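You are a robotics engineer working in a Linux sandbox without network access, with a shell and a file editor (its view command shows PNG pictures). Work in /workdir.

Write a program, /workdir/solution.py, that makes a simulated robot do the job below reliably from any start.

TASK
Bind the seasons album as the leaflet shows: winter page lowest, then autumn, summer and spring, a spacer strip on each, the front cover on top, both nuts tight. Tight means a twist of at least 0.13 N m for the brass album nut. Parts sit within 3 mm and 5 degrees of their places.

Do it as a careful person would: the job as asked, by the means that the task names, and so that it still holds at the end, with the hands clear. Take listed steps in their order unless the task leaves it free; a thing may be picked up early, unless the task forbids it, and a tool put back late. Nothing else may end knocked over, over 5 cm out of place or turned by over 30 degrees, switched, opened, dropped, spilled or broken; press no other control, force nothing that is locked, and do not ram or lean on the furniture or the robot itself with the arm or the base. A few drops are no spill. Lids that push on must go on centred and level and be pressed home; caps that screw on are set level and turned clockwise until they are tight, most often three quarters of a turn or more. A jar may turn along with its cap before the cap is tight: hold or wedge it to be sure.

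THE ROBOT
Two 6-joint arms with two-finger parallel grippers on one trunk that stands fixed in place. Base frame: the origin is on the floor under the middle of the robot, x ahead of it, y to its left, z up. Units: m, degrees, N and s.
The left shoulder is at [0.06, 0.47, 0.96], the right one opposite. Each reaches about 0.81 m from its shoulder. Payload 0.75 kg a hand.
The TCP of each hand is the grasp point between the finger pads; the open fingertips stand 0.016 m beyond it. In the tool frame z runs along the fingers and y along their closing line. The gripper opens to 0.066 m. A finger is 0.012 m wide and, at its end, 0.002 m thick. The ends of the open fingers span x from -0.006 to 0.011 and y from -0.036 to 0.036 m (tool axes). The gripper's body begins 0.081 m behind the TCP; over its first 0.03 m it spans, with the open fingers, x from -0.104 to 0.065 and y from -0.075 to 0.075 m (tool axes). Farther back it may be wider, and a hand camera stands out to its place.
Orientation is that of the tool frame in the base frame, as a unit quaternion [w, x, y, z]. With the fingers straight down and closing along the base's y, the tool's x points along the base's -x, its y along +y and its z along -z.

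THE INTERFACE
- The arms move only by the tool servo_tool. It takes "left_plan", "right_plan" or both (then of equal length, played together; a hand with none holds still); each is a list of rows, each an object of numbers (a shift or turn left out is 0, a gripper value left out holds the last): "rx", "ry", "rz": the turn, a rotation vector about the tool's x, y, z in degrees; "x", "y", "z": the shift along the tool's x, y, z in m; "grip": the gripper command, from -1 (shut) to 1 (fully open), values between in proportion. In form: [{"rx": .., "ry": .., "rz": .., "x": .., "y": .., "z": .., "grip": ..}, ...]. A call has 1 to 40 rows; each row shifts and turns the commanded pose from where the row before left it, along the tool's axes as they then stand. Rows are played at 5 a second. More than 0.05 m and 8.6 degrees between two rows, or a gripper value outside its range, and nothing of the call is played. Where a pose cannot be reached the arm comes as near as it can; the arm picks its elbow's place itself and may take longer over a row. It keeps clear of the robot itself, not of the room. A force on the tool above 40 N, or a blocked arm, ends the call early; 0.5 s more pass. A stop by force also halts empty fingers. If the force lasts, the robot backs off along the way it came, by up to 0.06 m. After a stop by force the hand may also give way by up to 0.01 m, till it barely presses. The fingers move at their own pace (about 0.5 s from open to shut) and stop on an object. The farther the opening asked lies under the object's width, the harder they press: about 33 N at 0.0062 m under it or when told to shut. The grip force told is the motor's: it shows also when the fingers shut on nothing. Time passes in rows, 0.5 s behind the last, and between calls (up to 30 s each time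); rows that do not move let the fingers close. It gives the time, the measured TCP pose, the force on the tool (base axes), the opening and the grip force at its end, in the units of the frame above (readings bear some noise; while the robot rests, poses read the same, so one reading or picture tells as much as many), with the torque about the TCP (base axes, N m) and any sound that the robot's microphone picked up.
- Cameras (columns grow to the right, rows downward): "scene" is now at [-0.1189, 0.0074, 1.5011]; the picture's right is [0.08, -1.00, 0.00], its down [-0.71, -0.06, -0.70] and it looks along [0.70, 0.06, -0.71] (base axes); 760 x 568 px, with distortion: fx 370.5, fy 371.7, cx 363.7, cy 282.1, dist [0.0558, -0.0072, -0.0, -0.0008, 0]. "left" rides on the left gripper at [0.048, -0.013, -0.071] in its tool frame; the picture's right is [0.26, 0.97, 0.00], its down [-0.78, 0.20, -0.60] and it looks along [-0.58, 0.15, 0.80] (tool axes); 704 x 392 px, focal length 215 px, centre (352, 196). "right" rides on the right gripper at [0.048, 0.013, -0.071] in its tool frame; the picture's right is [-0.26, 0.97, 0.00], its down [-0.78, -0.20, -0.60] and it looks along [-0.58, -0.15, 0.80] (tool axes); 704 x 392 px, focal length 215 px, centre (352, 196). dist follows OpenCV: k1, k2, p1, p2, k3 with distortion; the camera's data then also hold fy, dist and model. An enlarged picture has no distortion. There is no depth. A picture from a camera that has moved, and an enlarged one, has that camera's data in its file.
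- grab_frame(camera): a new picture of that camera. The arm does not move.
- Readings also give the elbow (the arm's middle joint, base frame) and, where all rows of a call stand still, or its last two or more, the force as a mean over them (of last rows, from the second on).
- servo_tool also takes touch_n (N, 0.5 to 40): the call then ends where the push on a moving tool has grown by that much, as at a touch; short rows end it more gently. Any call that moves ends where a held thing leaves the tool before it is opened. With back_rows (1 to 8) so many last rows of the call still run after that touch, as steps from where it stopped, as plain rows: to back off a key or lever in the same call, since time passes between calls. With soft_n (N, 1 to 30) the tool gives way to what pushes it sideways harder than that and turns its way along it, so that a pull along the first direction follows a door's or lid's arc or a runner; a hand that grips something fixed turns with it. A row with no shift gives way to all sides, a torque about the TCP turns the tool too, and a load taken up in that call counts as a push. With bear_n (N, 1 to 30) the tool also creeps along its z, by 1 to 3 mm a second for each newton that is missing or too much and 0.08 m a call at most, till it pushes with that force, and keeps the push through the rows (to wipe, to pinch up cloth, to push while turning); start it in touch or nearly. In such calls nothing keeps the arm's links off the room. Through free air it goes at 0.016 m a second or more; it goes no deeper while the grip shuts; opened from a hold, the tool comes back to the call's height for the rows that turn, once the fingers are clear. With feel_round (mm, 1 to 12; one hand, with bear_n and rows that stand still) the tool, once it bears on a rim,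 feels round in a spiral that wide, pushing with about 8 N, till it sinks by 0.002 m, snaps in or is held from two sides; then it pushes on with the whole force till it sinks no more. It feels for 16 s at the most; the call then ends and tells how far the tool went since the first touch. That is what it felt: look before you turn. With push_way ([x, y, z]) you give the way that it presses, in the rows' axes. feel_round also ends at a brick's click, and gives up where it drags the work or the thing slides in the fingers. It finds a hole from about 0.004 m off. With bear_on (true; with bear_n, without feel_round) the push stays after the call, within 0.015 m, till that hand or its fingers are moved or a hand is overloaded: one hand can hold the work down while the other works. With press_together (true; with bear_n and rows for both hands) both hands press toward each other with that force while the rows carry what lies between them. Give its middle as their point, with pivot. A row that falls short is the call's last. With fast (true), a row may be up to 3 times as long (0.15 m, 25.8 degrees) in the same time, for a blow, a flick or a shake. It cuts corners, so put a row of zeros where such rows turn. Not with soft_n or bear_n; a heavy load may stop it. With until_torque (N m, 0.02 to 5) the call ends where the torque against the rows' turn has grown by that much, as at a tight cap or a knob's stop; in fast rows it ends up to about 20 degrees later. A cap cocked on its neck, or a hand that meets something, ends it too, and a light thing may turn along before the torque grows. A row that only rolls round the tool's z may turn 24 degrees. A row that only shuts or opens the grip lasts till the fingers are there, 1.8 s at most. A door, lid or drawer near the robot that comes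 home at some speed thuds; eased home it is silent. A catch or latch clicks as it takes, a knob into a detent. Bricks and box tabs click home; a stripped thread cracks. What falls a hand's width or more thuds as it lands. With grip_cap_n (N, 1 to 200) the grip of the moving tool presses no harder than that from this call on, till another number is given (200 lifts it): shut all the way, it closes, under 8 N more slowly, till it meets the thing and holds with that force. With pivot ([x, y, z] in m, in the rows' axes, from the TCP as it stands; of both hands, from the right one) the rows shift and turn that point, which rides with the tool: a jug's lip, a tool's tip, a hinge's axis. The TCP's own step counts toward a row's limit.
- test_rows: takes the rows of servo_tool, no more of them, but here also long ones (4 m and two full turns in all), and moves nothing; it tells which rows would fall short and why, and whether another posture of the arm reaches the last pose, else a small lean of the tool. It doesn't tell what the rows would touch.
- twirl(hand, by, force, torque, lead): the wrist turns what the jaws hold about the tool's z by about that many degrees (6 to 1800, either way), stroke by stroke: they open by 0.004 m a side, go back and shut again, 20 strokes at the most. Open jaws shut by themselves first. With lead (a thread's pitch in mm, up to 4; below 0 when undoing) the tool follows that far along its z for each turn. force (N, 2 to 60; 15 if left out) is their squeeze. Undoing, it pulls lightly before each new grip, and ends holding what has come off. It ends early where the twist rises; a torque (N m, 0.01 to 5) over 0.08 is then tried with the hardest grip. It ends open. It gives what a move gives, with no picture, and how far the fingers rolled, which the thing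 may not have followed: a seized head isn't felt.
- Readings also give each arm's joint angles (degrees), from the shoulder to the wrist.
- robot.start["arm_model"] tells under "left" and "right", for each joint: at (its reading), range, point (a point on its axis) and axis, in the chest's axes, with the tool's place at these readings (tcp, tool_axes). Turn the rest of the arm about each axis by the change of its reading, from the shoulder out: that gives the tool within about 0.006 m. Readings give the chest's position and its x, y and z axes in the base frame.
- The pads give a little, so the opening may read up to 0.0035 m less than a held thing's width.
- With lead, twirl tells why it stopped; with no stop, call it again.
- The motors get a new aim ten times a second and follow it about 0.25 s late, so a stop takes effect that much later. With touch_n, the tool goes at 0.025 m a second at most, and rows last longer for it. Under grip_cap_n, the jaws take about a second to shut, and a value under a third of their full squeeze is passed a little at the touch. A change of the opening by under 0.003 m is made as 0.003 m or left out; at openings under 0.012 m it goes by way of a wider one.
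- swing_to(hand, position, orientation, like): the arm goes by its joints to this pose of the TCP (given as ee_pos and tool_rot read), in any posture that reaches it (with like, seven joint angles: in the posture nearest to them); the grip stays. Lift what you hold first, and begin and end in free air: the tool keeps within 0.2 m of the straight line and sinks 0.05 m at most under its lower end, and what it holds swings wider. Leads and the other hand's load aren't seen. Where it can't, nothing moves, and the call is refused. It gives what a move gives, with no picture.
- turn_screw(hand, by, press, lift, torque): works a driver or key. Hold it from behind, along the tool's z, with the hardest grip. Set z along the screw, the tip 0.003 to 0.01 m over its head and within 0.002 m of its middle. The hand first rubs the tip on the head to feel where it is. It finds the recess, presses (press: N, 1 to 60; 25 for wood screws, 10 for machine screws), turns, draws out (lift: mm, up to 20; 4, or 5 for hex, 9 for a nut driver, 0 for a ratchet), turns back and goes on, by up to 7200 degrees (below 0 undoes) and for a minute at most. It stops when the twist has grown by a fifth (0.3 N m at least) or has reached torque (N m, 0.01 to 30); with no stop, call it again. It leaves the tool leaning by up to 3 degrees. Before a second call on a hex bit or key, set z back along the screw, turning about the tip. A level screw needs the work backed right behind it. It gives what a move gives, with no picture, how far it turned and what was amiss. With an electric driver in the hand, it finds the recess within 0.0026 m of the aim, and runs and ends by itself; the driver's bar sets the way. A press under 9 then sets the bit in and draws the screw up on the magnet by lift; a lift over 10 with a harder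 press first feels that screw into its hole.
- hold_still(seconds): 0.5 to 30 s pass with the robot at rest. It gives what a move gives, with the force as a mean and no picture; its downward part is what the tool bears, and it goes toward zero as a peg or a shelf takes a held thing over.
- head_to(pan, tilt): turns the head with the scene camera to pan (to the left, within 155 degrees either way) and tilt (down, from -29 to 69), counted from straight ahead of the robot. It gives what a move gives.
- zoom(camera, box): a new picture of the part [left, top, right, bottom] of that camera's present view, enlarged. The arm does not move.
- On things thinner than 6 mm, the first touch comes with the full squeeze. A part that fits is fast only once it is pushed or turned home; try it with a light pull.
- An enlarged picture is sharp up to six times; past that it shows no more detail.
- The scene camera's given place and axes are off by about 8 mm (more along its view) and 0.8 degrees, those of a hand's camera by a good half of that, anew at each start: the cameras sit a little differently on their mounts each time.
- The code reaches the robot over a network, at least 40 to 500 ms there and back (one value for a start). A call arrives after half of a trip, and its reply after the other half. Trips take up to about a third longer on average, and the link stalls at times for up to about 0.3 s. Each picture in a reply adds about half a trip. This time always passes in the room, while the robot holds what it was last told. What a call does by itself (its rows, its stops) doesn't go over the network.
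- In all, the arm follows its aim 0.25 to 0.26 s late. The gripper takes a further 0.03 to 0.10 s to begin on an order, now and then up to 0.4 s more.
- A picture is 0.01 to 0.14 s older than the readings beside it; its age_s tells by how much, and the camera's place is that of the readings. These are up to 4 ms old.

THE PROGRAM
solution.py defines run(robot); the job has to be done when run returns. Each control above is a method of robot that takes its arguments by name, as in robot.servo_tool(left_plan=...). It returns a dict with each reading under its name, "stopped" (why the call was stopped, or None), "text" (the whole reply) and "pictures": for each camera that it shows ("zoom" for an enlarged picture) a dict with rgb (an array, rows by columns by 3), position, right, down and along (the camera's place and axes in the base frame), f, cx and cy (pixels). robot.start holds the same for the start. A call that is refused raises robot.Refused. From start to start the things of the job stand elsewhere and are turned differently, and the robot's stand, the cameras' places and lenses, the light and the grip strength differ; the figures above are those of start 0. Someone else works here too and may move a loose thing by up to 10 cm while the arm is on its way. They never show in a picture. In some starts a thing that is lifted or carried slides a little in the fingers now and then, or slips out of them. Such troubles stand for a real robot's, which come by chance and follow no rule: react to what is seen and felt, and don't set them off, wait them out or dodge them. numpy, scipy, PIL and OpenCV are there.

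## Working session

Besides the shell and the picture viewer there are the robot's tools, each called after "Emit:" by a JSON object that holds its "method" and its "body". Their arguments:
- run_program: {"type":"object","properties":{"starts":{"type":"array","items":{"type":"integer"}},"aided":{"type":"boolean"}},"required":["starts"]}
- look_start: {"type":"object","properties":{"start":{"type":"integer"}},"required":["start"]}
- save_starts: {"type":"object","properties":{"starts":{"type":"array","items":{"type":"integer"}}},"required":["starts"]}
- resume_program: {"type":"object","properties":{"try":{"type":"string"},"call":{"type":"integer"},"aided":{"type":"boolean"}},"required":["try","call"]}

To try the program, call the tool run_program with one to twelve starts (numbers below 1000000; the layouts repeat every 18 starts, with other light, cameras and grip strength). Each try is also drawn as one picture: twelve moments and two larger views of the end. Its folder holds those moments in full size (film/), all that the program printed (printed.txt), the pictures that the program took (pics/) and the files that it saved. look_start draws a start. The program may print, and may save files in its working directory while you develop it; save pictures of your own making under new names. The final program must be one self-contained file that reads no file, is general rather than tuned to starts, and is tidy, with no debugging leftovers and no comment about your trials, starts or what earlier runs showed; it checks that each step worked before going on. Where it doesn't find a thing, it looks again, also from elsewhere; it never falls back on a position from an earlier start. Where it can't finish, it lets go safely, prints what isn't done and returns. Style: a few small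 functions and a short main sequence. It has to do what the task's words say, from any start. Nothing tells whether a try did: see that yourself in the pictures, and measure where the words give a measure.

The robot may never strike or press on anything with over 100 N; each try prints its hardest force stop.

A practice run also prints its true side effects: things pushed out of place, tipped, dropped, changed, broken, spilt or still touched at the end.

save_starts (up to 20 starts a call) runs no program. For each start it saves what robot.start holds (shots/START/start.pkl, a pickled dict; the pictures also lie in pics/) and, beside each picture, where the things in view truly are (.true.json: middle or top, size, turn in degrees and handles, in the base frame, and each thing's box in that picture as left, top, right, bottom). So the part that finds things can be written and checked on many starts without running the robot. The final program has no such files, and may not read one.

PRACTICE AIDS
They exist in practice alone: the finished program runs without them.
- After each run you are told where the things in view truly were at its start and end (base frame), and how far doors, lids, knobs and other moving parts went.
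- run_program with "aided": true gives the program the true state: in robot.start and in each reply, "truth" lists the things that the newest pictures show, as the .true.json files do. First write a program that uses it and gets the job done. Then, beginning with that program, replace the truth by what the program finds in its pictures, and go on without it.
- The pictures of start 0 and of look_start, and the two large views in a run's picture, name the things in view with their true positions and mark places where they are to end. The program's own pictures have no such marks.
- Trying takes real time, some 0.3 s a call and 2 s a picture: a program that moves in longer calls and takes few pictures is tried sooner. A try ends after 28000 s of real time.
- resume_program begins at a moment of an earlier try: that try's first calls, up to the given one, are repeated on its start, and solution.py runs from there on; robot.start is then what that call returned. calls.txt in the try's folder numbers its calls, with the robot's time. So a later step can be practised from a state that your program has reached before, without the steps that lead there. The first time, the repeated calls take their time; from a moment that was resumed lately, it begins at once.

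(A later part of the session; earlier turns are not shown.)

Emit:
{"method": "run_program", "body": {"starts": [138,159,153,107,149,101,122,109,110,115,116,124]}}

```text
start 138: the program ran to its end; ended at 1686 s after 766 calls; force stops 0; side effects: none; picture: runs/032_start138/film.png
truly, at the start (base frame, m): winter page middle [0.394, 0.385, 0.763], turned -90.0 degrees; spacer strip middle [0.506, -0.085, 0.753], turned -90.0 degrees; autumn page middle [0.506, 0.22, 0.763], turned -90.0 degrees; spacer strip middle [0.506, -0.14, 0.753], turned -90.0 degrees; summer page middle [0.506, 0.385, 0.763], turned -90.0 degrees; spacer strip middle [0.506, -0.195, 0.753], turned -90.0 degrees; spring page middle [0.394, -0.12, 0.763], turned -90.0 degrees; spacer strip middle [0.506, -0.25, 0.753], turned -90.0 degrees; album front cover middle [0.394, 0.22, 0.764], turned -90.0 degrees; brass album nut middle [0.406, -0.229, 0.754], turned -26.0 degrees; brass album nut middle [0.404, -0.3, 0.754], turned -90.0 degrees; ink pad middle [0.67, 0.47, 0.748], turned -90.0 degrees; album board middle [0.446, 0.05, 0.748], turned -90.0 degrees; album back cover middle [0.506, 0.05, 0.782], turned -90.0 degrees; album leaflet middle [0.674, 0.11, 0.876], turned -90.0 degrees; note card middle [0.617, 0.62, 0.741], turned -90.0 degrees
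truly, at the end (base frame, m): winter page middle [0.506, 0.05, 0.759], turned -90.0 degrees; spacer strip middle [0.506, 0.106, 0.784], turned 90.0 degrees; autumn page middle [0.506, 0.05, 0.771], turned -90.0 degrees; spacer strip middle [0.506, 0.106, 0.772], turned 90.0 degrees; summer page middle [0.506, 0.05, 0.783], turned -90.0 degrees; spacer strip middle [0.506, 0.106, 0.76], turned 90.0 degrees; spring page middle [0.505, 0.05, 0.795], turned -90.0 degrees; spacer strip middle [0.506, 0.106, 0.796], turned 90.0 degrees; album front cover middle [0.506, 0.05, 0.808], turned -90.0 degrees; brass album nut middle [0.476, 0.106, 0.81], turned 51.0 degrees; brass album nut middle [0.536, 0.106, 0.81], turned -23.0 degrees; half-made scrapbook page middle [0.44, -0.645, 0.74], its own corners [[0.356, -0.58, 0.74], [0.375, -0.729, 0.74], [0.524, -0.71, 0.74], [0.505, -0.561, 0.74]], 100% lying open; chipboard tag middle [0.595, -0.42, 0.8], turned -90.0 degrees; card offcut middle [0.375, 0.74, 0.741], turned -125.0 degrees; flat card middle [0.609, -0.59, 0.8], turned 0.0 degrees; chipboard tag middle [0.617, -0.42, 0.8], turned -90.0 degrees
The album is bound.

start 159: the program ran to its end; ended at 1823 s after 840 calls; force stops 0; side effects: none; picture: runs/032_start159/film.png
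truly, at the start (base frame, m): winter page middle [0.394, 0.335, 0.763], turned -90.0 degrees; spacer strip middle [0.506, -0.135, 0.753], turned -90.0 degrees; autumn page middle [0.506, 0.17, 0.763], turned -90.0 degrees; spacer strip middle [0.506, -0.19, 0.753], turned -90.0 degrees; summer page middle [0.506, 0.335, 0.763], turned -90.0 degrees; spacer strip middle [0.506, -0.245, 0.753], turned -90.0 degrees; spring page middle [0.394, -0.17, 0.763], turned -90.0 degrees; spacer strip middle [0.506, -0.3, 0.753], turned -90.0 degrees; album front cover middle [0.38, 0.139, 0.763], turned -1.0 degrees; brass album nut middle [0.404, -0.29, 0.754], turned -90.0 degrees; brass album nut middle [0.404, -0.35, 0.754], turned -90.0 degrees; album board middle [0.446, 0.0, 0.748], turned -90.0 degrees; album back cover middle [0.506, 0.0, 0.782], turned -90.0 degrees; album leaflet middle [0.674, 0.06, 0.876], turned -90.0 degrees
truly, at the end (base frame, m): winter page middle [0.506, 0.0, 0.759], turned -90.0 degrees; spacer strip middle [0.507, 0.056, 0.772], turned 90.0 degrees; autumn page middle [0.506, 0.0, 0.771], turned -90.0 degrees; spacer strip middle [0.507, 0.056, 0.76], turned 90.0 degrees; summer page middle [0.506, 0.0, 0.783], turned -90.0 degrees; spacer strip middle [0.507, 0.056, 0.784], turned 90.0 degrees; spring page middle [0.506, 0.0, 0.795], turned -90.0 degrees; spacer strip middle [0.507, 0.056, 0.796], turned 89.0 degrees; album front cover middle [0.507, 0.0, 0.808], turned -90.0 degrees; brass album nut middle [0.477, 0.056, 0.81], turned -167.0 degrees; brass album nut middle [0.537, 0.055, 0.81], turned 171.0 degrees; card offcut middle [0.375, 0.69, 0.741], turned -125.0 degrees; half-made scrapbook page middle [0.44, -0.695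, 0.74], its own corners [[0.356, -0.63, 0.74], [0.374, -0.779, 0.74], [0.523, -0.761, 0.74], [0.505, -0.612, 0.74]], 100% lying open; chipboard tag middle [0.594, -0.47, 0.8], turned -90.0 degrees; glitter jar middle [0.47, 0.71, 0.768], turned -80.0 degrees; chipboard tag middle [0.616, -0.47, 0.8], turned -90.0 degrees
The album is bound.

start 153: the program ran to its end; ended at 1703 s after 748 calls; force stops 0; side effects: none; picture: runs/032_start153/film.png
truly, at the start (base frame, m): winter page middle [0.394, 0.435, 0.763], turned -90.0 degrees; spacer strip middle [0.506, -0.035, 0.753], turned -90.0 degrees; autumn page middle [0.506, 0.27, 0.763], turned -90.0 degrees; spacer strip middle [0.506, -0.09, 0.753], turned -90.0 degrees; summer page middle [0.506, 0.435, 0.763], turned -90.0 degrees; spacer strip middle [0.506, -0.145, 0.753], turned -90.0 degrees; spring page middle [0.394, -0.07, 0.763], turned -90.0 degrees; spacer strip middle [0.512, -0.216, 0.753], turned -82.0 degrees; album front cover middle [0.394, 0.27, 0.764], turned -90.0 degrees; brass album nut middle [0.404, -0.19, 0.754], turned -90.0 degrees; brass album nut middle [0.42, -0.242, 0.754], turned -95.0 degrees; album board middle [0.446, 0.1, 0.748], turned -90.0 degrees; album back cover middle [0.506, 0.1, 0.782], turned -90.0 degrees; word stamp middle [0.62, -0.13, 0.777], turned -90.0 degrees; album leaflet middle [0.674, 0.16, 0.876], turned -90.0 degrees; word stamp middle [0.62, -0.23, 0.777], turned -90.0 degrees
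truly, at the end (base frame, m): winter page middle [0.506, 0.101, 0.759], turned -90.0 degrees; spacer strip middle [0.506, 0.156, 0.772], turned 90.0 degrees; autumn page middle [0.506, 0.101, 0.771], turned -90.0 degrees; spacer strip middle [0.506, 0.157, 0.796], turned 90.0 degrees; summer page middle [0.506, 0.1, 0.783], turned -90.0 degrees; spacer strip middle [0.506, 0.156, 0.784], turned -90.0 degrees; spring page middle [0.506, 0.101, 0.795], turned -90.0 degrees; spacer strip middle [0.506, 0.156, 0.76], turned -90.0 degrees; album front cover middle [0.506, 0.101, 0.808], turned -90.0 degrees; brass album nut middle [0.536, 0.156, 0.81], turned -25.0 degrees; brass album nut middle [0.476, 0.157, 0.81], turned 170.0 degrees; half-made scrapbook page middle [0.44, -0.595, 0.74], its own corners [[0.356, -0.53, 0.74], [0.374, -0.679, 0.74], [0.523, -0.661, 0.74], [0.505, -0.512, 0.74]], 100% lying open; flat card middle [0.609, -0.54, 0.8], turned 0.0 degrees; chipboard tag middle [0.594, -0.37, 0.8], turned -90.0 degrees; flat card middle [0.631, -0.54, 0.8], turned 0.0 degrees; chipboard tag middle [0.616, -0.37, 0.8], turned -90.0 degrees
Once more, as the nut is not where it should be.
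The album is bound.

start 107: the program ran to its end; ended at 1758 s after 798 calls; force stops 0; side effects: none; picture: runs/032_start107/film.png
truly, at the start (base frame, m): winter page middle [0.394, 0.435, 0.763], turned -90.0 degrees; spacer strip middle [0.506, -0.035, 0.753], turned -90.0 degrees; autumn page middle [0.506, 0.27, 0.763], turned -90.0 degrees; spacer strip middle [0.506, -0.09, 0.753], turned -90.0 degrees; summer page middle [0.506, 0.435, 0.763], turned -90.0 degrees; spacer strip middle [0.506, -0.145, 0.753], turned -90.0 degrees; spring page middle [0.394, -0.07, 0.763], turned -90.0 degrees; spacer strip middle [0.506, -0.2, 0.753], turned -90.0 degrees; album front cover middle [0.394, 0.27, 0.764], turned -90.0 degrees; brass album nut middle [0.404, -0.19, 0.754], turned -90.0 degrees; brass album nut middle [0.392, -0.259, 0.754], turned -179.0 degrees; album board middle [0.446, 0.1, 0.748], turned -90.0 degrees; album back cover middle [0.506, 0.1, 0.782], turned -90.0 degrees; word stamp middle [0.62, -0.13, 0.777], turned -90.0 degrees; album leaflet middle [0.674, 0.16, 0.876], turned -90.0 degrees; craft mat middle [0.67, 0.12, 0.741], turned -90.0 degrees
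truly, at the end (base frame, m): winter page middle [0.506, 0.1, 0.759], turned -90.0 degrees; spacer strip middle [0.507, 0.156, 0.796], turned 90.0 degrees; autumn page middle [0.506, 0.1, 0.771], turned -90.0 degrees; spacer strip middle [0.506, 0.156, 0.784], turned 90.0 degrees; summer page middle [0.506, 0.1, 0.783], turned -90.0 degrees; spacer strip middle [0.506, 0.156, 0.772], turned -90.0 degrees; spring page middle [0.507, 0.1, 0.795], turned -90.0 degrees; spacer strip middle [0.506, 0.156, 0.76], turned -90.0 degrees; album front cover middle [0.507, 0.1, 0.808], turned -90.0 degrees; brass album nut middle [0.536, 0.156, 0.81], turned -38.0 degrees; brass album nut middle [0.476, 0.156, 0.81], turned -101.0 degrees; half-made scrapbook page middle [0.44, -0.595, 0.74], its own corners [[0.356, -0.53, 0.74], [0.374, -0.679, 0.74], [0.523, -0.661, 0.74], [0.505, -0.512, 0.74]], 100% lying open; flat card middle [0.609, -0.54, 0.8], turned 0.0 degrees; chipboard tag middle [0.594, -0.37, 0.8], turned -90.0 degrees; flat card middle [0.631, -0.54, 0.8], turned 0.0 degrees; chipboard tag middle [0.616, -0.37, 0.8], turned -90.0 degrees
Once more, as the strip is not where it should be.
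Once more, as the fingers missed the nut.
The album is bound.

start 149: the program ran to its end; ended at 2035 s after 1077 calls; force stops 0; side effects: none; picture: runs/032_start149/film.png
truly, at the start (base frame, m): winter page middle [0.394, 0.485, 0.763], turned -90.0 degrees; spacer strip middle [0.506, 0.015, 0.753], turned -90.0 degrees; autumn page middle [0.506, 0.32, 0.763], turned -90.0 degrees; spacer strip middle [0.506, -0.04, 0.753], turned -90.0 degrees; summer page middle [0.506, 0.485, 0.763], turned -90.0 degrees; spacer strip middle [0.506, -0.095, 0.753], turned -90.0 degrees; spring page middle [0.394, -0.02, 0.763], turned -90.0 degrees; spacer strip middle [0.506, -0.15, 0.753], turned -90.0 degrees; album front cover middle [0.394, 0.32, 0.764], turned -90.0 degrees; brass album nut middle [0.404, -0.14, 0.754], turned -90.0 degrees; brass album nut middle [0.407, -0.177, 0.754], turned -90.0 degrees; half-made scrapbook page middle [0.44, -0.545, 0.74], its own corners [[0.356, -0.48, 0.74], [0.375, -0.629, 0.74], [0.524, -0.61, 0.74], [0.505, -0.461, 0.74]], 100% lying open; flat card middle [0.609, -0.49, 0.8], turned 0.0 degrees; flat card middle [0.631, -0.49, 0.8], turned 0.0 degrees; flat card middle [0.647, -0.49, 0.8], turned -180.0 degrees; flat card middle [0.675, -0.49, 0.8], turned 0.0 degrees
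truly, at the end (base frame, m): winter page middle [0.506, 0.15, 0.759], turned -90.0 degrees; spacer strip middle [0.506, 0.207, 0.796], turned -90.0 degrees; autumn page middle [0.506, 0.151, 0.771], turned -90.0 degrees; spacer strip middle [0.506, 0.206, 0.784], turned -90.0 degrees; summer page middle [0.506, 0.151, 0.783], turned -90.0 degrees; spacer strip middle [0.506, 0.207, 0.772], turned -90.0 degrees; spring page middle [0.506, 0.151, 0.795], turned -90.0 degrees; spacer strip middle [0.506, 0.206, 0.76], turned -90.0 degrees; album front cover middle [0.506, 0.151, 0.808], turned -90.0 degrees; brass album nut middle [0.536, 0.206, 0.81], turned -154.0 degrees; brass album nut middle [0.476, 0.194, 0.815], turned -24.0 degrees; half-made scrapbook page middle [0.44, -0.545, 0.74], its own corners [[0.356, -0.48, 0.74], [0.375, -0.629, 0.74], [0.524, -0.61, 0.74], [0.505, -0.461, 0.74]], 100% lying open; flat card middle [0.609, -0.49, 0.8], turned 0.0 degrees; flat card middle [0.631, -0.49, 0.8], turned 0.0 degrees; flat card middle [0.647, -0.49, 0.8], turned -180.0 degrees; chipboard tag middle [0.595, -0.32, 0.8], turned -90.0 degrees
Once more, as the strip is not where it should be.
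Once more, as no nut is to be seen.
Once more, as no nut is to be seen.
Once more, as no nut is to be seen.
Once more, as no nut is to be seen.
Once more, as no nut is to be seen.
Once more, as no nut is to be seen.
Once more, as no nut is to be seen.
Once more, as no nut is to be seen.
Once more, as no nut is to be seen.
Once more, as no nut is to be seen.
Not finished, as the nut could not be put on. Still to do: nut.

start 101: the program ran to its end; ended at 1847 s after 931 calls; force stops 0; side effects: none; picture: runs/032_start101/film.png
truly, at the start (base frame, m): winter page middle [0.444, 0.285, 0.763], turned -90.0 degrees; spacer strip middle [0.556, -0.185, 0.753], turned -90.0 degrees; autumn page middle [0.556, 0.12, 0.763], turned -90.0 degrees; spacer strip middle [0.556, -0.24, 0.753], turned -90.0 degrees; summer page middle [0.556, 0.285, 0.763], turned -90.0 degrees; spacer strip middle [0.556, -0.295, 0.753], turned -90.0 degrees; spring page middle [0.444, -0.22, 0.763], turned -90.0 degrees; spacer strip middle [0.556, -0.35, 0.753], turned -90.0 degrees; album front cover middle [0.444, 0.12, 0.764], turned -90.0 degrees; brass album nut middle [0.454, -0.34, 0.754], turned -90.0 degrees; brass album nut middle [0.454, -0.4, 0.754], turned -90.0 degrees; album board middle [0.496, -0.05, 0.748], turned -90.0 degrees; album back cover middle [0.556, -0.05, 0.782], turned -90.0 degrees; album leaflet middle [0.724, 0.01, 0.876], turned -90.0 degrees
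truly, at the end (base frame, m): winter page middle [0.557, -0.05, 0.759], turned -90.0 degrees; spacer strip middle [0.557, 0.006, 0.76], turned 90.0 degrees; autumn page middle [0.557, -0.05, 0.771], turned -90.0 degrees; spacer strip middle [0.557, 0.006, 0.772], turned 90.0 degrees; summer page middle [0.557, -0.05, 0.783], turned -90.0 degrees; spacer strip middle [0.557, 0.006, 0.784], turned 90.0 degrees; spring page middle [0.557, -0.05, 0.795], turned -90.0 degrees; spacer strip middle [0.557, 0.006, 0.796], turned 90.0 degrees; album front cover middle [0.556, -0.05, 0.808], turned -90.0 degrees; brass album nut middle [0.527, 0.006, 0.81], turned -158.0 degrees; brass album nut middle [0.587, 0.006, 0.81], turned -148.0 degrees; card offcut middle [0.425, 0.64, 0.741], turned -125.0 degrees; glitter jar middle [0.52, 0.66, 0.768], turned -80.0 degrees; chipboard tag middle [0.644, -0.52, 0.8], turned -90.0 degrees; glue bottle middle [0.6, 0.65, 0.8], turned -110.0 degrees; half-made scrapbook page middle [0.49, -0.745, 0.74], its own corners [[0.406, -0.68, 0.74], [0.424, -0.829, 0.74], [0.573, -0.811, 0.74], [0.555, -0.662, 0.74]], 100% lying open
Once more, as the fingers missed the strip.
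The album is bound.

start 122: the program ran to its end; ended at 1684 s after 732 calls; force stops 0; side effects: none; picture: runs/032_start122/film.png
truly, at the start (base frame, m): winter page middle [0.444, 0.435, 0.763], turned -90.0 degrees; spacer strip middle [0.556, -0.035, 0.753], turned -90.0 degrees; autumn page middle [0.556, 0.27, 0.763], turned -90.0 degrees; spacer strip middle [0.556, -0.09, 0.753], turned -90.0 degrees; summer page middle [0.556, 0.435, 0.763], turned -90.0 degrees; spacer strip middle [0.556, -0.145, 0.753], turned -90.0 degrees; spring page middle [0.444, -0.07, 0.763], turned -90.0 degrees; spacer strip middle [0.54, -0.189, 0.753], turned 92.0 degrees; album front cover middle [0.444, 0.27, 0.764], turned -90.0 degrees; brass album nut middle [0.461, -0.166, 0.754], turned -50.0 degrees; brass album nut middle [0.465, -0.209, 0.754], turned 50.0 degrees; album board middle [0.496, 0.1, 0.748], turned -90.0 degrees; album back cover middle [0.556, 0.1, 0.782], turned -90.0 degrees; word stamp middle [0.67, -0.13, 0.777], turned -90.0 degrees; ink pad middle [0.72, 0.52, 0.748], turned -90.0 degrees; album leaflet middle [0.724, 0.16, 0.876], turned -90.0 degrees
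truly, at the end (base frame, m): winter page middle [0.556, 0.099, 0.759], turned -90.0 degrees; spacer strip middle [0.557, 0.156, 0.796], turned 90.0 degrees; autumn page middle [0.556, 0.1, 0.771], turned -90.0 degrees; spacer strip middle [0.557, 0.155, 0.784], turned -90.0 degrees; summer page middle [0.557, 0.1, 0.783], turned -90.0 degrees; spacer strip middle [0.556, 0.156, 0.76], turned -90.0 degrees; spring page middle [0.557, 0.1, 0.795], turned -90.0 degrees; spacer strip middle [0.557, 0.155, 0.772], turned 90.0 degrees; album front cover middle [0.557, 0.1, 0.808], turned -89.0 degrees; brass album nut middle [0.526, 0.156, 0.81], turned -102.0 degrees; brass album nut middle [0.586, 0.156, 0.81], turned 173.0 degrees; half-made scrapbook page middle [0.49, -0.595, 0.74], its own corners [[0.406, -0.53, 0.74], [0.424, -0.679, 0.74], [0.573, -0.661, 0.74], [0.555, -0.512, 0.74]], 100% lying open; flat card middle [0.659, -0.54, 0.8], turned 0.0 degrees; chipboard tag middle [0.644, -0.37, 0.8], turned -90.0 degrees; card offcut middle [0.425, 0.79, 0.741], turned -125.0 degrees; flat card middle [0.681, -0.54, 0.8], turned 0.0 degrees
Once more, as the summer did not go over the posts.
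The album is bound.

start 109: the program ran to its end; ended at 1636 s after 741 calls; force stops 0; side effects: none; picture: runs/032_start109/film.png
truly, at the start (base frame, m): winter page middle [0.394, 0.335, 0.763], turned -90.0 degrees; spacer strip middle [0.506, -0.135, 0.753], turned -90.0 degrees; autumn page middle [0.506, 0.17, 0.763], turned -90.0 degrees; spacer strip middle [0.506, -0.19, 0.753], turned -90.0 degrees; summer page middle [0.506, 0.335, 0.763], turned -90.0 degrees; spacer strip middle [0.506, -0.245, 0.753], turned -90.0 degrees; spring page middle [0.394, -0.17, 0.763], turned -90.0 degrees; spacer strip middle [0.506, -0.3, 0.753], turned -90.0 degrees; album front cover middle [0.394, 0.17, 0.764], turned -90.0 degrees; brass album nut middle [0.404, -0.29, 0.754], turned -90.0 degrees; brass album nut middle [0.404, -0.35, 0.754], turned -90.0 degrees; album board middle [0.446, 0.0, 0.748], turned -90.0 degrees; album back cover middle [0.506, 0.0, 0.782], turned -90.0 degrees; word stamp middle [0.62, -0.23, 0.777], turned -90.0 degrees; album leaflet middle [0.674, 0.06, 0.876], turned -90.0 degrees; craft mat middle [0.67, 0.02, 0.741], turned -90.0 degrees
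truly, at the end (base frame, m): winter page middle [0.507, 0.0, 0.759], turned -89.0 degrees; spacer strip middle [0.506, 0.056, 0.772], turned 90.0 degrees; autumn page middle [0.506, 0.0, 0.771], turned -90.0 degrees; spacer strip middle [0.506, 0.056, 0.76], turned 91.0 degrees; summer page middle [0.506, 0.0, 0.783], turned -90.0 degrees; spacer strip middle [0.506, 0.056, 0.796], turned 90.0 degrees; spring page middle [0.506, 0.0, 0.795], turned -90.0 degrees; spacer strip middle [0.506, 0.056, 0.784], turned 90.0 degrees; album front cover middle [0.506, 0.0, 0.808], turned -90.0 degrees; brass album nut middle [0.536, 0.056, 0.81], turned 153.0 degrees; brass album nut middle [0.476, 0.056, 0.81], turned -179.0 degrees; card offcut middle [0.375, 0.69, 0.741], turned -125.0 degrees; chipboard tag middle [0.594, -0.47, 0.8], turned -90.0 degrees; half-made scrapbook page middle [0.44, -0.695, 0.74], its own corners [[0.356, -0.63, 0.74], [0.374, -0.779, 0.74], [0.523, -0.761, 0.74], [0.505, -0.612, 0.74]], 100% lying open; glitter jar middle [0.47, 0.71, 0.768], turned -80.0 degrees; chipboard tag middle [0.616, -0.47, 0.8], turned -90.0 degrees
The album is bound.

start 110: the program ran to its end; ended at 1622 s after 700 calls; force stops 0; side effects: none; picture: runs/032_start110/film.png
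truly, at the start (base frame, m): winter page middle [0.344, 0.335, 0.763], turned -90.0 degrees; spacer strip middle [0.456, -0.135, 0.753], turned -90.0 degrees; autumn page middle [0.456, 0.17, 0.763], turned -90.0 degrees; spacer strip middle [0.456, -0.19, 0.753], turned -90.0 degrees; summer page middle [0.456, 0.335, 0.763], turned -90.0 degrees; spacer strip middle [0.456, -0.245, 0.753], turned -90.0 degrees; spring page middle [0.344, -0.17, 0.763], turned -90.0 degrees; spacer strip middle [0.447, -0.319, 0.753], turned -45.0 degrees; album front cover middle [0.344, 0.17, 0.764], turned -90.0 degrees; brass album nut middle [0.354, -0.29, 0.754], turned -90.0 degrees; brass album nut middle [0.354, -0.35, 0.754], turned -90.0 degrees; album board middle [0.396, 0.0, 0.748], turned -90.0 degrees; album back cover middle [0.456, 0.0, 0.782], turned -90.0 degrees; album leaflet middle [0.624, 0.06, 0.876], turned -90.0 degrees; ink pad middle [0.62, 0.42, 0.748], turned -90.0 degrees
truly, at the end (base frame, m): winter page middle [0.455, 0.001, 0.759], turned -90.0 degrees; spacer strip middle [0.455, 0.057, 0.772], turned 90.0 degrees; autumn page middle [0.455, 0.001, 0.771], turned -90.0 degrees; spacer strip middle [0.455, 0.057, 0.784], turned 90.0 degrees; summer page middle [0.455, 0.001, 0.783], turned -90.0 degrees; spacer strip middle [0.455, 0.057, 0.796], turned -90.0 degrees; spring page middle [0.455, 0.002, 0.795], turned -90.0 degrees; spacer strip middle [0.456, 0.057, 0.76], turned 90.0 degrees; album front cover middle [0.455, 0.002, 0.808], turned -90.0 degrees; brass album nut middle [0.426, 0.057, 0.81], turned -172.0 degrees; brass album nut middle [0.486, 0.057, 0.81], turned 172.0 degrees; chipboard tag middle [0.544, -0.47, 0.8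], turned -90.0 degrees; chipboard tag middle [0.566, -0.47, 0.8], turned -90.0 degrees; card offcut middle [0.325, 0.69, 0.741], turned -125.0 degrees; glitter jar middle [0.42, 0.71, 0.768], turned -80.0 degrees; half-made scrapbook page middle [0.39, -0.695, 0.74], its own corners [[0.306, -0.63, 0.74], [0.324, -0.779, 0.74], [0.473, -0.76, 0.74], [0.455, -0.612, 0.74]], 100% lying open
The album is bound.

start 115: the program ran to its end; ended at 1417 s after 890 calls; force stops 0; side effects: none; picture: runs/032_start115/film.png
truly, at the start (base frame, m): winter page middle [0.344, 0.385, 0.763], turned -90.0 degrees; spacer strip middle [0.456, -0.085, 0.753], turned -90.0 degrees; autumn page middle [0.456, 0.22, 0.763], turned -90.0 degrees; spacer strip middle [0.456, -0.131, 0.753], turned -94.0 degrees; summer page middle [0.456, 0.385, 0.763], turned -90.0 degrees; spacer strip middle [0.456, -0.195, 0.753], turned -90.0 degrees; spring page middle [0.344, -0.12, 0.763], turned -90.0 degrees; spacer strip middle [0.456, -0.25, 0.753], turned -90.0 degrees; album front cover middle [0.344, 0.22, 0.764], turned -90.0 degrees; brass album nut middle [0.354, -0.24, 0.754], turned -90.0 degrees; brass album nut middle [0.354, -0.3, 0.754], turned -90.0 degrees; album board middle [0.396, 0.05, 0.748], turned -90.0 degrees; album back cover middle [0.456, 0.05, 0.782], turned -90.0 degrees; album leaflet middle [0.624, 0.11, 0.876], turned -90.0 degrees; word stamp middle [0.57, -0.18, 0.777], turned -90.0 degrees; craft mat middle [0.62, 0.07, 0.741], turned -90.0 degrees
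truly, at the end (base frame, m): winter page middle [0.456, 0.049, 0.759], turned -90.0 degrees; spacer strip middle [0.384, 0.044, 0.753], turned 8.0 degrees; autumn page middle [0.455, 0.049, 0.771], turned -90.0 degrees; spacer strip middle [0.456, 0.105, 0.772], turned 90.0 degrees; summer page middle [0.456, 0.049, 0.782], turned -90.0 degrees; spacer strip middle [0.456, 0.105, 0.76], turned 90.0 degrees; spring page middle [0.455, 0.049, 0.794], turned -90.0 degrees; spacer strip middle [0.456, 0.106, 0.784], turned 90.0 degrees; album front cover middle [0.344, 0.22, 0.764], turned -90.0 degrees; brass album nut middle [0.354, -0.24, 0.754], turned -90.0 degrees; brass album nut middle [0.354, -0.3, 0.754], turned -90.0 degrees; half-made scrapbook page middle [0.39, -0.645, 0.74], its own corners [[0.306, -0.58, 0.74], [0.324, -0.729, 0.74], [0.473, -0.71, 0.74], [0.455, -0.562, 0.74]], 100% lying open; chipboard tag middle [0.544, -0.42, 0.8], turned -90.0 degrees; flat card middle [0.559, -0.59, 0.8], turned 0.0 degrees; chipboard tag middle [0.566, -0.42, 0.8], turned -90.0 degrees; flat card middle [0.581, -0.59, 0.8], turned 0.0 degrees
Once more, as the fingers missed the strip.
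Once more, as no hand can bring the strip to the posts.
Once more, as no hand can bring the strip to the posts.
Once more, as no hand can bring the strip to the posts.
Once more, as no hand can bring the strip to the posts.
Once more, as no hand can bring the strip to the posts.
Once more, as no hand can bring the strip to the posts.
Once more, as no hand can bring the strip to the posts.
Once more, as no hand can bring the strip to the posts.
Once more, as no hand can bring the strip to the posts.
Once more, as no hand can bring the strip to the posts.
Once more, as no hand can bring the strip to the posts.
Once more, as no hand can bring the strip to the posts.
Not finished, as the strip could not be put on. Still to do: strip, cover, nut, nut.

start 116: the program ran to its end; ended at 1630 s after 710 calls; force stops 0; side effects: none; picture: runs/032_start116/film.png
truly, at the start (base frame, m): winter page middle [0.344, 0.335, 0.763], turned -90.0 degrees; spacer strip middle [0.456, -0.135, 0.753], turned -90.0 degrees; autumn page middle [0.456, 0.17, 0.763], turned -90.0 degrees; spacer strip middle [0.456, -0.19, 0.753], turned -90.0 degrees; summer page middle [0.456, 0.335, 0.763], turned -90.0 degrees; spacer strip middle [0.456, -0.245, 0.753], turned -90.0 degrees; spring page middle [0.344, -0.17, 0.763], turned -90.0 degrees; spacer strip middle [0.456, -0.3, 0.753], turned -90.0 degrees; album front cover middle [0.344, 0.17, 0.764], turned -90.0 degrees; brass album nut middle [0.354, -0.29, 0.754], turned -90.0 degrees; brass album nut middle [0.354, -0.35, 0.754], turned -90.0 degrees; album board middle [0.396, 0.0, 0.748], turned -90.0 degrees; album back cover middle [0.456, 0.0, 0.782], turned -90.0 degrees; album leaflet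 middle [0.624, 0.06, 0.876], turned -90.0 degrees; word stamp middle [0.57, -0.23, 0.777], turned -90.0 degrees; craft mat middle [0.62, 0.02, 0.741], turned -90.0 degrees
truly, at the end (base frame, m): winter page middle [0.455, 0.001, 0.759], turned -90.0 degrees; spacer strip middle [0.455, 0.057, 0.76], turned 90.0 degrees; autumn page middle [0.455, 0.001, 0.771], turned -90.0 degrees; spacer strip middle [0.455, 0.057, 0.772], turned 90.0 degrees; summer page middle [0.455, 0.001, 0.783], turned -90.0 degrees; spacer strip middle [0.455, 0.057, 0.784], turned 90.0 degrees; spring page middle [0.455, 0.001, 0.795], turned -90.0 degrees; spacer strip middle [0.455, 0.057, 0.796], turned 90.0 degrees; album front cover middle [0.455, 0.001, 0.808], turned -90.0 degrees; brass album nut middle [0.485, 0.057, 0.81], turned -159.0 degrees; brass album nut middle [0.425, 0.057, 0.81], turned -160.0 degrees; chipboard tag middle [0.544, -0.47, 0.8], turned -90.0 degrees; card offcut middle [0.325, 0.69, 0.741], turned -125.0 degrees; chipboard tag middle [0.566, -0.47, 0.8], turned -90.0 degrees; glitter jar middle [0.42, 0.71, 0.768], turned -80.0 degrees; half-made scrapbook page middle [0.39, -0.695, 0.74], its own corners [[0.306, -0.63, 0.74], [0.324, -0.779, 0.74], [0.473, -0.76, 0.74], [0.455, -0.612, 0.74]], 100% lying open
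The album is bound.

start 124: the program ran to its end; ended at 1777 s after 760 calls; force stops 0; side effects: none; picture: runs/032_start124/film.png
truly, at the start (base frame, m): winter page middle [0.394, 0.335, 0.763], turned -90.0 degrees; spacer strip middle [0.506, -0.135, 0.753], turned -90.0 degrees; autumn page middle [0.506, 0.17, 0.763], turned -90.0 degrees; spacer strip middle [0.506, -0.19, 0.753], turned -90.0 degrees; summer page middle [0.506, 0.335, 0.763], turned -90.0 degrees; spacer strip middle [0.506, -0.245, 0.753], turned -90.0 degrees; spring page middle [0.394, -0.17, 0.763], turned -90.0 degrees; spacer strip middle [0.506, -0.3, 0.753], turned -90.0 degrees; album front cover middle [0.394, 0.17, 0.764], turned -90.0 degrees; brass album nut middle [0.404, -0.29, 0.754], turned -90.0 degrees; brass album nut middle [0.422, -0.327, 0.754], turned 168.0 degrees; album board middle [0.446, 0.0, 0.748], turned -90.0 degrees; album back cover middle [0.506, 0.0, 0.782], turned -90.0 degrees; word stamp middle [0.62, -0.23, 0.777], turned -90.0 degrees; album leaflet middle [0.674, 0.06, 0.876], turned -90.0 degrees; word stamp middle [0.62, -0.33, 0.777], turned -90.0 degrees
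truly, at the end (base frame, m): winter page middle [0.506, -0.001, 0.759], turned -90.0 degrees; spacer strip middle [0.507, 0.055, 0.772], turned 90.0 degrees; autumn page middle [0.507, -0.001, 0.771], turned -90.0 degrees; spacer strip middle [0.507, 0.055, 0.76], turned 90.0 degrees; summer page middle [0.507, 0.0, 0.783], turned -90.0 degrees; spacer strip middle [0.507, 0.055, 0.784], turned 90.0 degrees; spring page middle [0.507, -0.001, 0.795], turned -90.0 degrees; spacer strip middle [0.507, 0.055, 0.796], turned 90.0 degrees; album front cover middle [0.507, -0.001, 0.808], turned -90.0 degrees; brass album nut middle [0.477, 0.056, 0.81], turned -168.0 degrees; brass album nut middle [0.537, 0.055, 0.81], turned 93.0 degrees; card offcut middle [0.375, 0.69, 0.741], turned -125.0 degrees; half-made scrapbook page middle [0.44, -0.695, 0.74], its own corners [[0.356, -0.63, 0.74], [0.375, -0.779, 0.74], [0.524, -0.76, 0.74], [0.505, -0.611, 0.74]], 100% lying open; chipboard tag middle [0.595, -0.47, 0.8], turned -90.0 degrees; glitter jar middle [0.47, 0.71, 0.768], turned -80.0 degrees; chipboard tag middle [0.617, -0.47, 0.8], turned -90.0 degrees
Once more, as the left arm was stopped (stopped in row 8 (left hand): the held thing left the tool; the commanded pose is now the measured one).
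The album is bound.
```

```bash
cd /workdir; cat pr.sh r2.py; for s in 149 115 153 107 101 122 124; do echo "== $s"; grep -v "settle\|stroke\|back \[" runs/032_start$s/say.txt | grep -B9 -A1 -m1 TROUBLE | cut -c1-200; done
```

```text
#!/bin/bash
# print the filtered output of the last run
n=$(ls runs | tail -1 | cut -c1-3); for d in runs/${n}_*; do echo "== $d"; grep -E "$1" $d/say.txt | cut -c1-${2:-170}; done
import re,glob,json,sys,numpy as np
K={'winter page':'winter','autumn page':'autumn','summer page':'summer','spring page':'spring','album front cover':'cover','spacer strip':'strip','brass album nut':'nut'}
for d in sorted(sum((glob.glob(f'runs/{r}_*') for r in sys.argv[1:]),[])):
    s=int(d.split('start')[1])
    tr=json.load(open(glob.glob(f'shots/{s}/pics/*scene*.true.json')[0]))['things']
    out=[]
    try: lines=open(d+'/say.txt').readlines()
    except: continue
    for l in lines:
        if 'TROUBLE' in l: out.append('<'+l.split('TROUBLE')[1].strip()[:40]+'>')
        m=re.search(r'(\d+)s #\d+ (.) plan (winter|autumn|summer|spring|cover|strip|nut) .*?(True|False) \[(.*?)\]',l)
        if not m: continue
        p=np.array(list(map(float,m[5].split())))[:2]
        c=[np.hypot(*(np.array(t['centre'][:2])*1e3-p)) for t in tr if K.get(t['name'])==m[3]]
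        out.append(f'{m[3][:3]}{"" if m[4]=="True" else "~"}:{min(c) if c else -1:.0f}')
    print(d[5:],' '.join(out))
== 149
 151s #86 l stage 21 [-0.21 -0.31 18.77 -0.21 -0.06 18.76]
 155s #88 l sight winter 0.67 0.62 [ 0.05 -0.01  0.1  -0.05 -0.16  0.02]
 155s #88 l stage 11 [-0.84 -0.18 11.07 -0.84  0.04 11.35]
 159s #90 l sight winter 0.65 0.62 [ 0.08 -0.02 -0.08 -0.56 -0.04  0.  ]
 159s #90 l stage 3 [-0.03 -0.49  1.87 -0.02 -0.17  2.6 ]
 170s #95 l follow back 0.28 [0.58 0.74 0.58 0.91] True
 170s #95 l seated winter 0.57 True [-0.77 -0.73  0.02 -0.13 -0.02 -0.24]
 170s #97 l plan strip 0.042 0.67 True [501.65  17.87 757.04] tilt 0 yaw 90 90 lean 20 az -90
 184s #100 l sight strip 0.12 1.00 [-2.43 -1.31 -0.53 -0.43 -0.16 -1.27]
 195s #104 l TROUBLE the strip is not where it should be
 195s #105 l follow winter 0.57 [-0.51  0.65 -0.51  0.89] False
== 115
 150s #97 r gap 0.0168 31.7
 155s #99 r sight strip 0.56 0.66 [ 0.2  -0.43 -0.03  0.14 -0.26  0.16]
 156s #100 r put [ 0.   -0.46 -0.07  0.04 -0.32 -0.18]
 166s #105 l follow winter 0.55 [-0.83  0.19 -0.83  0.13] False
 166s #105 l seated strip 0.15 False [ 1.87 -2.93 -0.01 -0.01 -0.02 -1.79]
 166s #107 l plan strip 0.042 0.75 True [311.28  20.68 755.78] tilt 0 yaw 180 -90 lean 10 az 90
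 178s #110 l sight strip 0.72 1.00 [-16.18  -4.78   1.07   0.21   0.09   2.23]
 178s #110 l located [-16.37  -4.47   0.07   0.01  -0.     2.24] 755.8513404605724
 189s #116 l gap 0.0 23.7
 199s #120 l TROUBLE the fingers missed the strip
 199s #121 l follow winter 0.54 [-0.8   0.18 -0.8   0.12] False
== 153
1306s #609 r sight nut 0.80 1.00 [ 0.24 -0.32  1.25 -0.43  0.64 -0.  ]
1306s #609 r located [-0.22 -0.19  0.11 -0.    0.    2.14] 756.883719707969
1315s #614 r gap 0.0205 32.6
1320s #616 r sight nut 0.72 0.69 [-0.2   0.29 -0.45  0.85  0.89 -0.  ]
1322s #617 r put [ 0.7  -2.13  1.    0.27 -0.05  0.15]
1332s #622 l follow cover 0.56 [ 0.49 -0.01  0.49  0.28] False
1332s #622 l seated nut 0.09 False [ 0.8  -0.22 -0.    0.    0.    0.  ]
1332s #624 l plan nut 0.042 0.81 True [365.19  40.66 756.77] tilt 0 yaw 91 120 lean 0 az -150
1340s #627 l sight nut 0.02 1.00 [-1.14  2.34 -0.36 -0.21 -0.11  0.  ]
1350s #631 l TROUBLE the nut is not where it should be
1350s #632 l follow cover 0.56 [0.49 0.   0.49 0.27] False
== 107
 318s #184 l stage 16 [ 1.46  0.09 15.78  1.46  0.28 15.42]
 321s #186 l sight autumn 0.65 0.60 [-0.01 -0.08 -0.05 -0.21 -0.01  0.03]
 321s #186 l stage 8 [0.44 0.75 6.87 0.44 0.61 6.99]
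 324s #188 l sight autumn 0.65 0.60 [ 0.01 -0.02  0.05 -0.31 -0.03 -0.08]
 324s #188 l stage -1 [ 1.76 -0.11 -0.32  1.76 -0.06 -0.23]
 334s #193 l follow winter 0.40 [10.54  1.82 10.55  1.83] True
 334s #193 l seated autumn 0.68 True [-0.66  0.24 -0.02 -0.11  0.05 -0.05]
 334s #195 r plan strip 0.042 0.77 False [ 511.5  -149.92  758.21] tilt 0 yaw 89 120 lean 10 az -90
 346s #198 r sight strip 0.07 1.00 [ 0.01 -1.72  1.46 -2.1  -0.18  0.19]
 355s #202 l TROUBLE the strip is not where it should be
 355s #203 l follow autumn 0.68 [0.3  0.63 0.3  0.68] False
== 101
 808s #436 r stage 5 [-0.27  0.83  4.95 -0.27  0.9   5.13]
 812s #438 r sight spring 0.59 0.60 [ 0.02  0.01  0.03 -0.03  0.1   0.01]
 812s #438 r stage -3 [ 0.6   0.23 -0.29  0.6   0.46 -0.47]
 821s #443 l follow summer 0.39 [10.52  0.3  10.53  0.89] True
 821s #443 l seated spring 0.63 True [-0.76 -1.36 -0.09 -0.26  0.04 -0.35]
 821s #445 r plan strip 0.042 0.65 False [ 555.15 -349.84  756.29] tilt 0 yaw -90 -0 lean 0 az 90
 829s #448 r sight strip 0.83 1.00 [-6.33 -1.24 -0.31 -0.56  0.05 -0.49]
 829s #448 r located [-6.31 -1.29 -0.   -0.74 -2.06 -0.49] 756.2802249688535
 838s #453 r gap 0.0 16.7
 846s #457 l TROUBLE the fingers missed the strip
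 846s #458 l follow spring 0.63 [-1.    0.59 -1.    0.97] False
== 122
 439s #231 l seated strip 0.43 True [-0.15 -0.69  0.   -0.06 -0.04  0.66]
 439s #233 l plan summer 0.058 0.71 True [557.97 432.85 759.28] tilt 0 yaw -90 -90 lean 20 az 60
 449s #236 l sight summer 0.78 0.78 [ 0.32  0.02 -0.14  0.05  0.11  0.08]
 449s #236 l located [ 0.2  -0.06  0.03 -0.   -0.    0.03] 759.3066053127973
 459s #241 l gap 0.0304 32.3
 465s #243 l sight summer 0.63 0.69 [ 0.66 -0.21 -2.36  5.03 -3.19  2.27]
 466s #244 l gap 0.0304 32.6
 470s #246 l sight summer 0.67 0.69 [-0.01 -0.   -0.1  -0.12  0.04  0.03]
 472s #247 l put [ 1.3   1.   -0.11  0.03 -0.15  0.04]
 482s #251 l TROUBLE the summer did not go over the posts
 482s #252 l follow autumn 0.54 [-0.85  0.48 -0.86  0.05] False
== 124
1220s #562 l gap 0.0204 24.1
1235s #566 l gap 0.0207 25.2
1250s #570 l gap 0.0207 25.0
1264s #574 l gap 0.0204 23.4
1276s #578 l gap 0.0207 25.1
1289s #582 l gap 0.0207 25.2
1302s #586 l gap 0.0207 23.2
1311s #590 l gap 0.0204 24.9
1319s #594 l gap 0.0204 25.3
1323s #595 l TROUBLE the left arm was stopped (stopped in row 8 (left hand): the held thing left the tool; the commanded pose is now the measured one)
1333s #600 l follow cover 0.56 [ 0.87 -0.48  0.88 -0.7 ] False
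```

View /workdir/runs/032_start149/film.png

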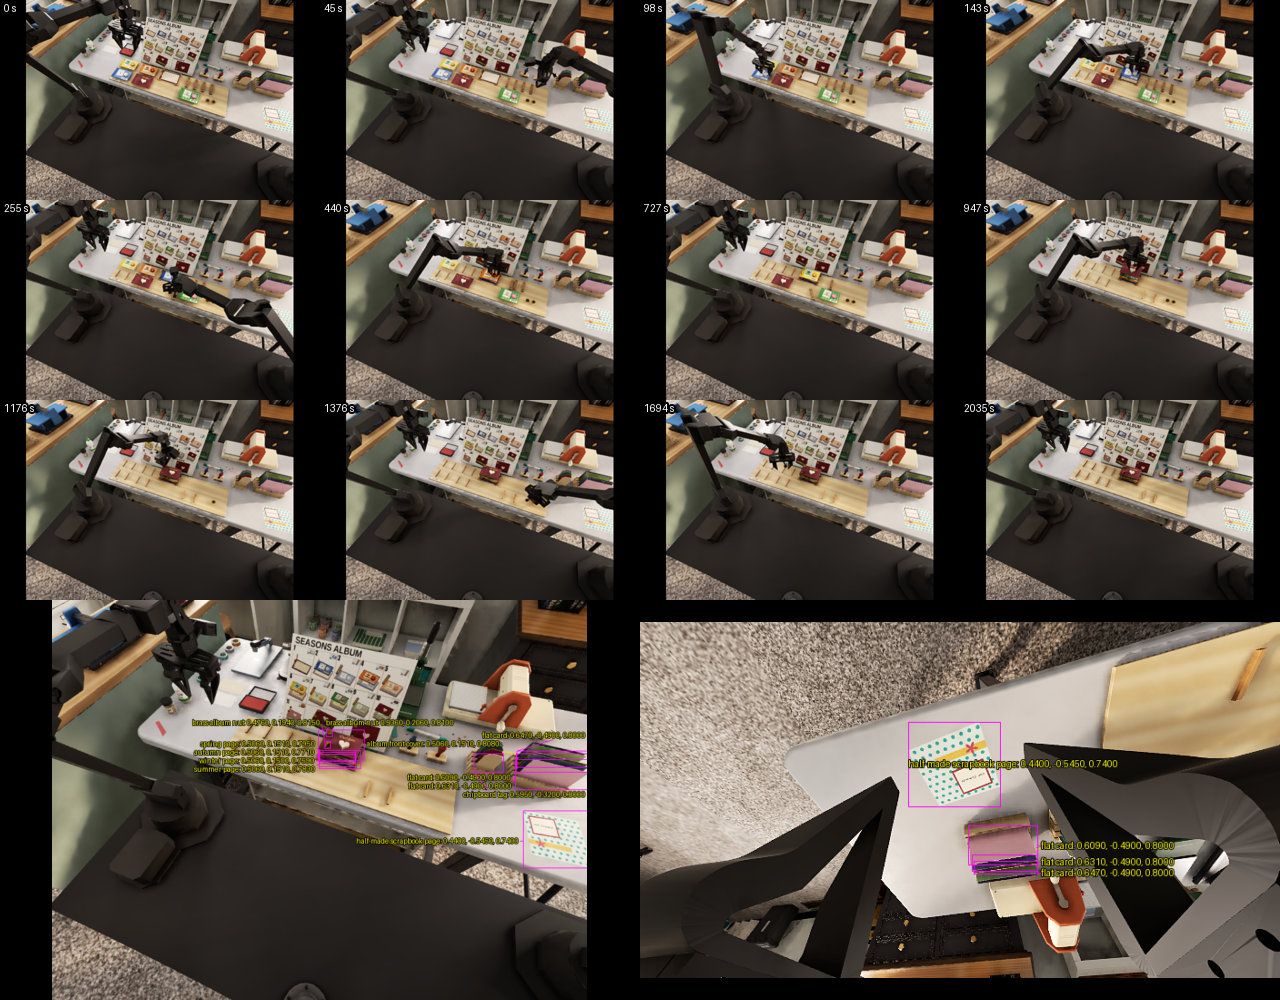

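```bash
cd /workdir && tail -75 runs/032_start149/say.txt | grep -v 'follow\|no nut' | cut -c1-170; echo; grep -A22 -m1 'fingers missed' runs/032_start115/say.txt | head -5 | cut -c1-170;  grep -n 'plan strip\|TROUBLE' runs/032_start115/say.txt | cut -c1-170 | head -16; ls runs/032_start149 | head -30; ls runs/032_start149/pics | wc -l
```

```text
1294s #518 l gap 0.0209 26.1
1298s #519 l stroke 30 0.2 turned 29 6.09 [ 0.28 -0.38 -2.7 ]  
1302s #521 l back [ 0.07  0.75 -2.83]
1303s #522 l gap 0.0205 24.2
1307s #523 l stroke 30 0.2 turned 30 6.18 [ 0.24 -0.09 -2.25]  
1311s #525 l back [ 0.66  0.17 -1.36]
1312s #526 l gap 0.0209 23.5
1315s #527 l stroke 30 0.1 turned 15 6.22 [-0.15 -0.93 -1.37]  stopped
1318s #529 l back [-1.25  2.36 -2.67]
1319s #530 l gap 0.0209 24.1
1323s #531 l stroke 30 0.2 turned 30 6.30 [-0.22 -0.65 -1.9 ]  
1327s #533 l back [-1.55  2.05 -1.47]
1328s #534 l gap 0.0209 23.9
1332s #535 l stroke 30 0.2 turned 29 6.38 [-0.29  0.25 -1.39]  
1335s #537 l back [-1.68  2.49 -2.56]
1345s #542 l seated nut 0.39 True [-0.54 -0.18 -0.   -0.01 -0.01  0.  ]
1345s #544 r plan nut 0.042 0.76 False [ 404.05 -174.88  758.04] tilt 0 yaw -91 0 lean 20 az 60
1356s #547 r sight nut 0.79 1.00 [-0.2  -0.02  1.09  0.41 -0.8   0.  ]
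1356s #547 r located [ 0.17  0.37  0.    0.   -0.   -4.25] 758.0397618502676
1361s #549 r settle [-1.36 -1.65 -2.31]
1364s #550 r settle [-0.48  0.29  0.58]
1368s #552 r settle [1.4  2.45 0.15]
1370s #553 r settle [0.66 1.82 2.84]
1373s #554 r settle [1.22 0.52 0.05]
1375s #555 r settle [0.39 0.7  0.94]
1376s #556 r gap 0.0205 32.7
1382s #558 r sight nut 0.68 0.69 [ 0.51  1.78 -0.67  0.52 -1.03  0.  ]
1384s #559 r put [-2.36 -1.3  -0.43 -0.23  0.04  0.14]
1397s #564 l seated nut 0.07 False [ 1.56  2.12  0.01  0.    0.   -0.  ]
1397s #566 l plan nut 0.042 0.77 True [357.83  90.43 758.04] tilt 0 yaw 90 105 lean 0 az -135
1406s #569 l sight nut 0.68 1.00 [-1.01 -0.73 -0.05  0.29  0.47 -0.  ]
1406s #569 l located [-0.78 -0.55  0.01 -0.    0.    7.66] 758.0461753519664
1411s #571 l settle [1.64 0.92 0.39]
1415s #573 l settle [ 0.38  0.05 -0.11]
1416s #574 l gap 0.0205 24.4
1421s #576 l sight nut 0.52 0.69 [ 0.82  1.81  1.88 -0.5   0.4   0.  ]
1426s #578 l settle [-2.19  1.35 -3.03]
1428s #579 l settle [ 1.24 -1.26  0.86]
1430s #580 l settle [ 0.85 -0.34  1.72]
1434s #582 l sight nut 0.55 0.67 [ 0.34  0.94  2.25  0.56 -1.21 -0.  ]
1434s #582 l stage -1 [ 1.49 -2.24  1.98]
1444s #587 l seated nut 0.08 False [1.51 1.19 0.   0.   0.   0.  ]
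1502s #636 l seated nut 0.10 False [1.58 1.04 0.   0.   0.   0.  ]
1561s #685 l seated nut 0.08 False [1.53 1.11 0.   0.   0.01 0.  ]
1620s #734 l seated nut 0.08 False [1.56 1.1  0.   0.   0.01 0.  ]
1679s #783 l seated nut 0.07 False [ 1.54  0.81  0.   -0.    0.01  0.  ]
1738s #832 l seated nut 0.08 False [ 1.57  1.64  0.01  0.    0.   -0.  ]
1797s #881 l seated nut 0.08 False [1.49 1.33 0.   0.   0.01 0.  ]
1856s #930 l seated nut 0.08 False [1.46 1.56 0.   0.   0.   0.  ]
1915s #979 l seated nut 0.08 False [1.43 1.64 0.   0.   0.   0.  ]
1974s #1028 l seated nut 0.09 False [ 1.42 -1.39 -0.01 -0.    0.    0.  ]
2033s #1077 l seated nut 0.08 False [ 1.58  0.83 -0.    0.    0.01  0.  ]

 199s #120 l TROUBLE the fingers missed the strip
 199s #121 l follow winter 0.54 [-0.8   0.18 -0.8   0.12] False
 199s #121 l seated strip 0.15 False [ 1.87 -2.84 -0.    0.02 -0.02 -1.79]
 199s #123 r plan strip 0.042 0.79 False [ 451.17 -130.97  755.78] tilt 0 yaw -94 -0 lean 10 az 90
 214s #126 r sight strip 0.75 1.00 [-0.14 -0.03 -0.13 -0.29  0.13  0.05]
27: 129s #89 r plan strip 0.042 0.80 False [451.27 -84.9  755.78] tilt 0 yaw 90 180 lean 10 az -90
37: 166s #107 l plan strip 0.042 0.75 True [311.28  20.68 755.78] tilt 0 yaw 180 -90 lean 10 az 90
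44: 199s #120 l TROUBLE the fingers missed the strip
47: 199s #123 r plan strip 0.042 0.79 False [ 451.17 -130.97  755.78] tilt 0 yaw -94 -0 lean 10 az 90
57: 239s #141 r plan strip 0.042 0.82 False [ 451.14 -195.13  755.78] tilt 0 yaw 90 180 lean 20 az -90
68: 279s #160 l plan strip 0.042 0.63 True [334.47  80.34 755.78] tilt 0 yaw -180 -90 lean 10 az 90
143: 489s #258 l plan strip 0.042 0.75 True [312.85  20.47 755.78] tilt 0 yaw 180 -90 lean 0 az 90
187: 608s #320 r plan strip 0.042 0.81 False [ 451.17 -250.31  755.79] tilt 0 yaw -90 -0 lean 0 az 90
197: 645s #338 l plan strip 0.042 0.75 True [310.79  22.1  755.78] tilt 0 yaw -180 -90 lean 0 az 90
237: 754s #396 l TROUBLE no hand can bring the strip to the posts
240: 754s #399 l TROUBLE no hand can bring the strip to the posts
243: 809s #448 l TROUBLE no hand can bring the strip to the posts
246: 873s #497 l TROUBLE no hand can bring the strip to the posts
249: 938s #546 l TROUBLE no hand can bring the strip to the posts
252:1004s #595 l TROUBLE no hand can bring the strip to the posts
255:1068s #644 l TROUBLE no hand can bring the strip to the posts
calls.txt
film
film.png
log.pkl
pics
printed.txt
say.txt
solution.py
state0_52.pkl
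state10_542.pkl
state1_95.pkl
state2_157.pkl
state3_199.pkl
state4_254.pkl
state5_287.pkl
state6_335.pkl
state7_365.pkl
state8_393.pkl
state9_421.pkl
646
```

```bash
cd /workdir && cat q3.py; ls runs/032_start149/pics | awk -F_ '$1>=560 && $1<=592' | tr '\n' ' '; sed -n '566,590p' runs/032_start149/calls.txt | cut -c1-150
```

```text
import cv2,sys,numpy as np
ims=[cv2.imread(f) for f in sys.argv[2:]];w=int(sys.argv[1]);h=max(i.shape[0]*w//i.shape[1] for i in ims)
ims=[cv2.resize(i,(w,i.shape[0]*w//i.shape[1]),interpolation=cv2.INTER_AREA) for i in ims];ims=[np.pad(i,((0,h-i.shape[0]),(0,0),(0,0))) for i in ims]
n=max(1,1500//w);ims+=[ims[0]*0]*(-len(ims)%n if len(ims)>n else 0)
cv2.imwrite('v/a.png',np.vstack([np.hstack(ims[k:k+n]) for k in range(0,len(ims),n)]))
566 1398.4 s zoom
567 1400.7 s servo_tool
568 1405.7 s servo_tool
569 1406.1 s grab_frame
570 1408.3 s servo_tool
571 1410.8 s servo_tool
572 1412.4 s servo_tool
573 1414.8 s servo_tool
574 1416.5 s servo_tool
575 1421.0 s servo_tool
576 1421.3 s grab_frame
577 1423.1 s servo_tool
578 1425.5 s servo_tool
579 1428.0 s servo_tool
580 1430.4 s servo_tool
581 1433.9 s servo_tool
582 1434.2 s grab_frame
583 1435.6 s servo_tool
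584 1437.5 s servo_tool
585 1442.6 s servo_tool
586 1443.6 s swing_to
587 1444.0 s zoom
588 1444.5 s zoom
589 1445.0 s zoom
590 1446.7 s servo_tool
```

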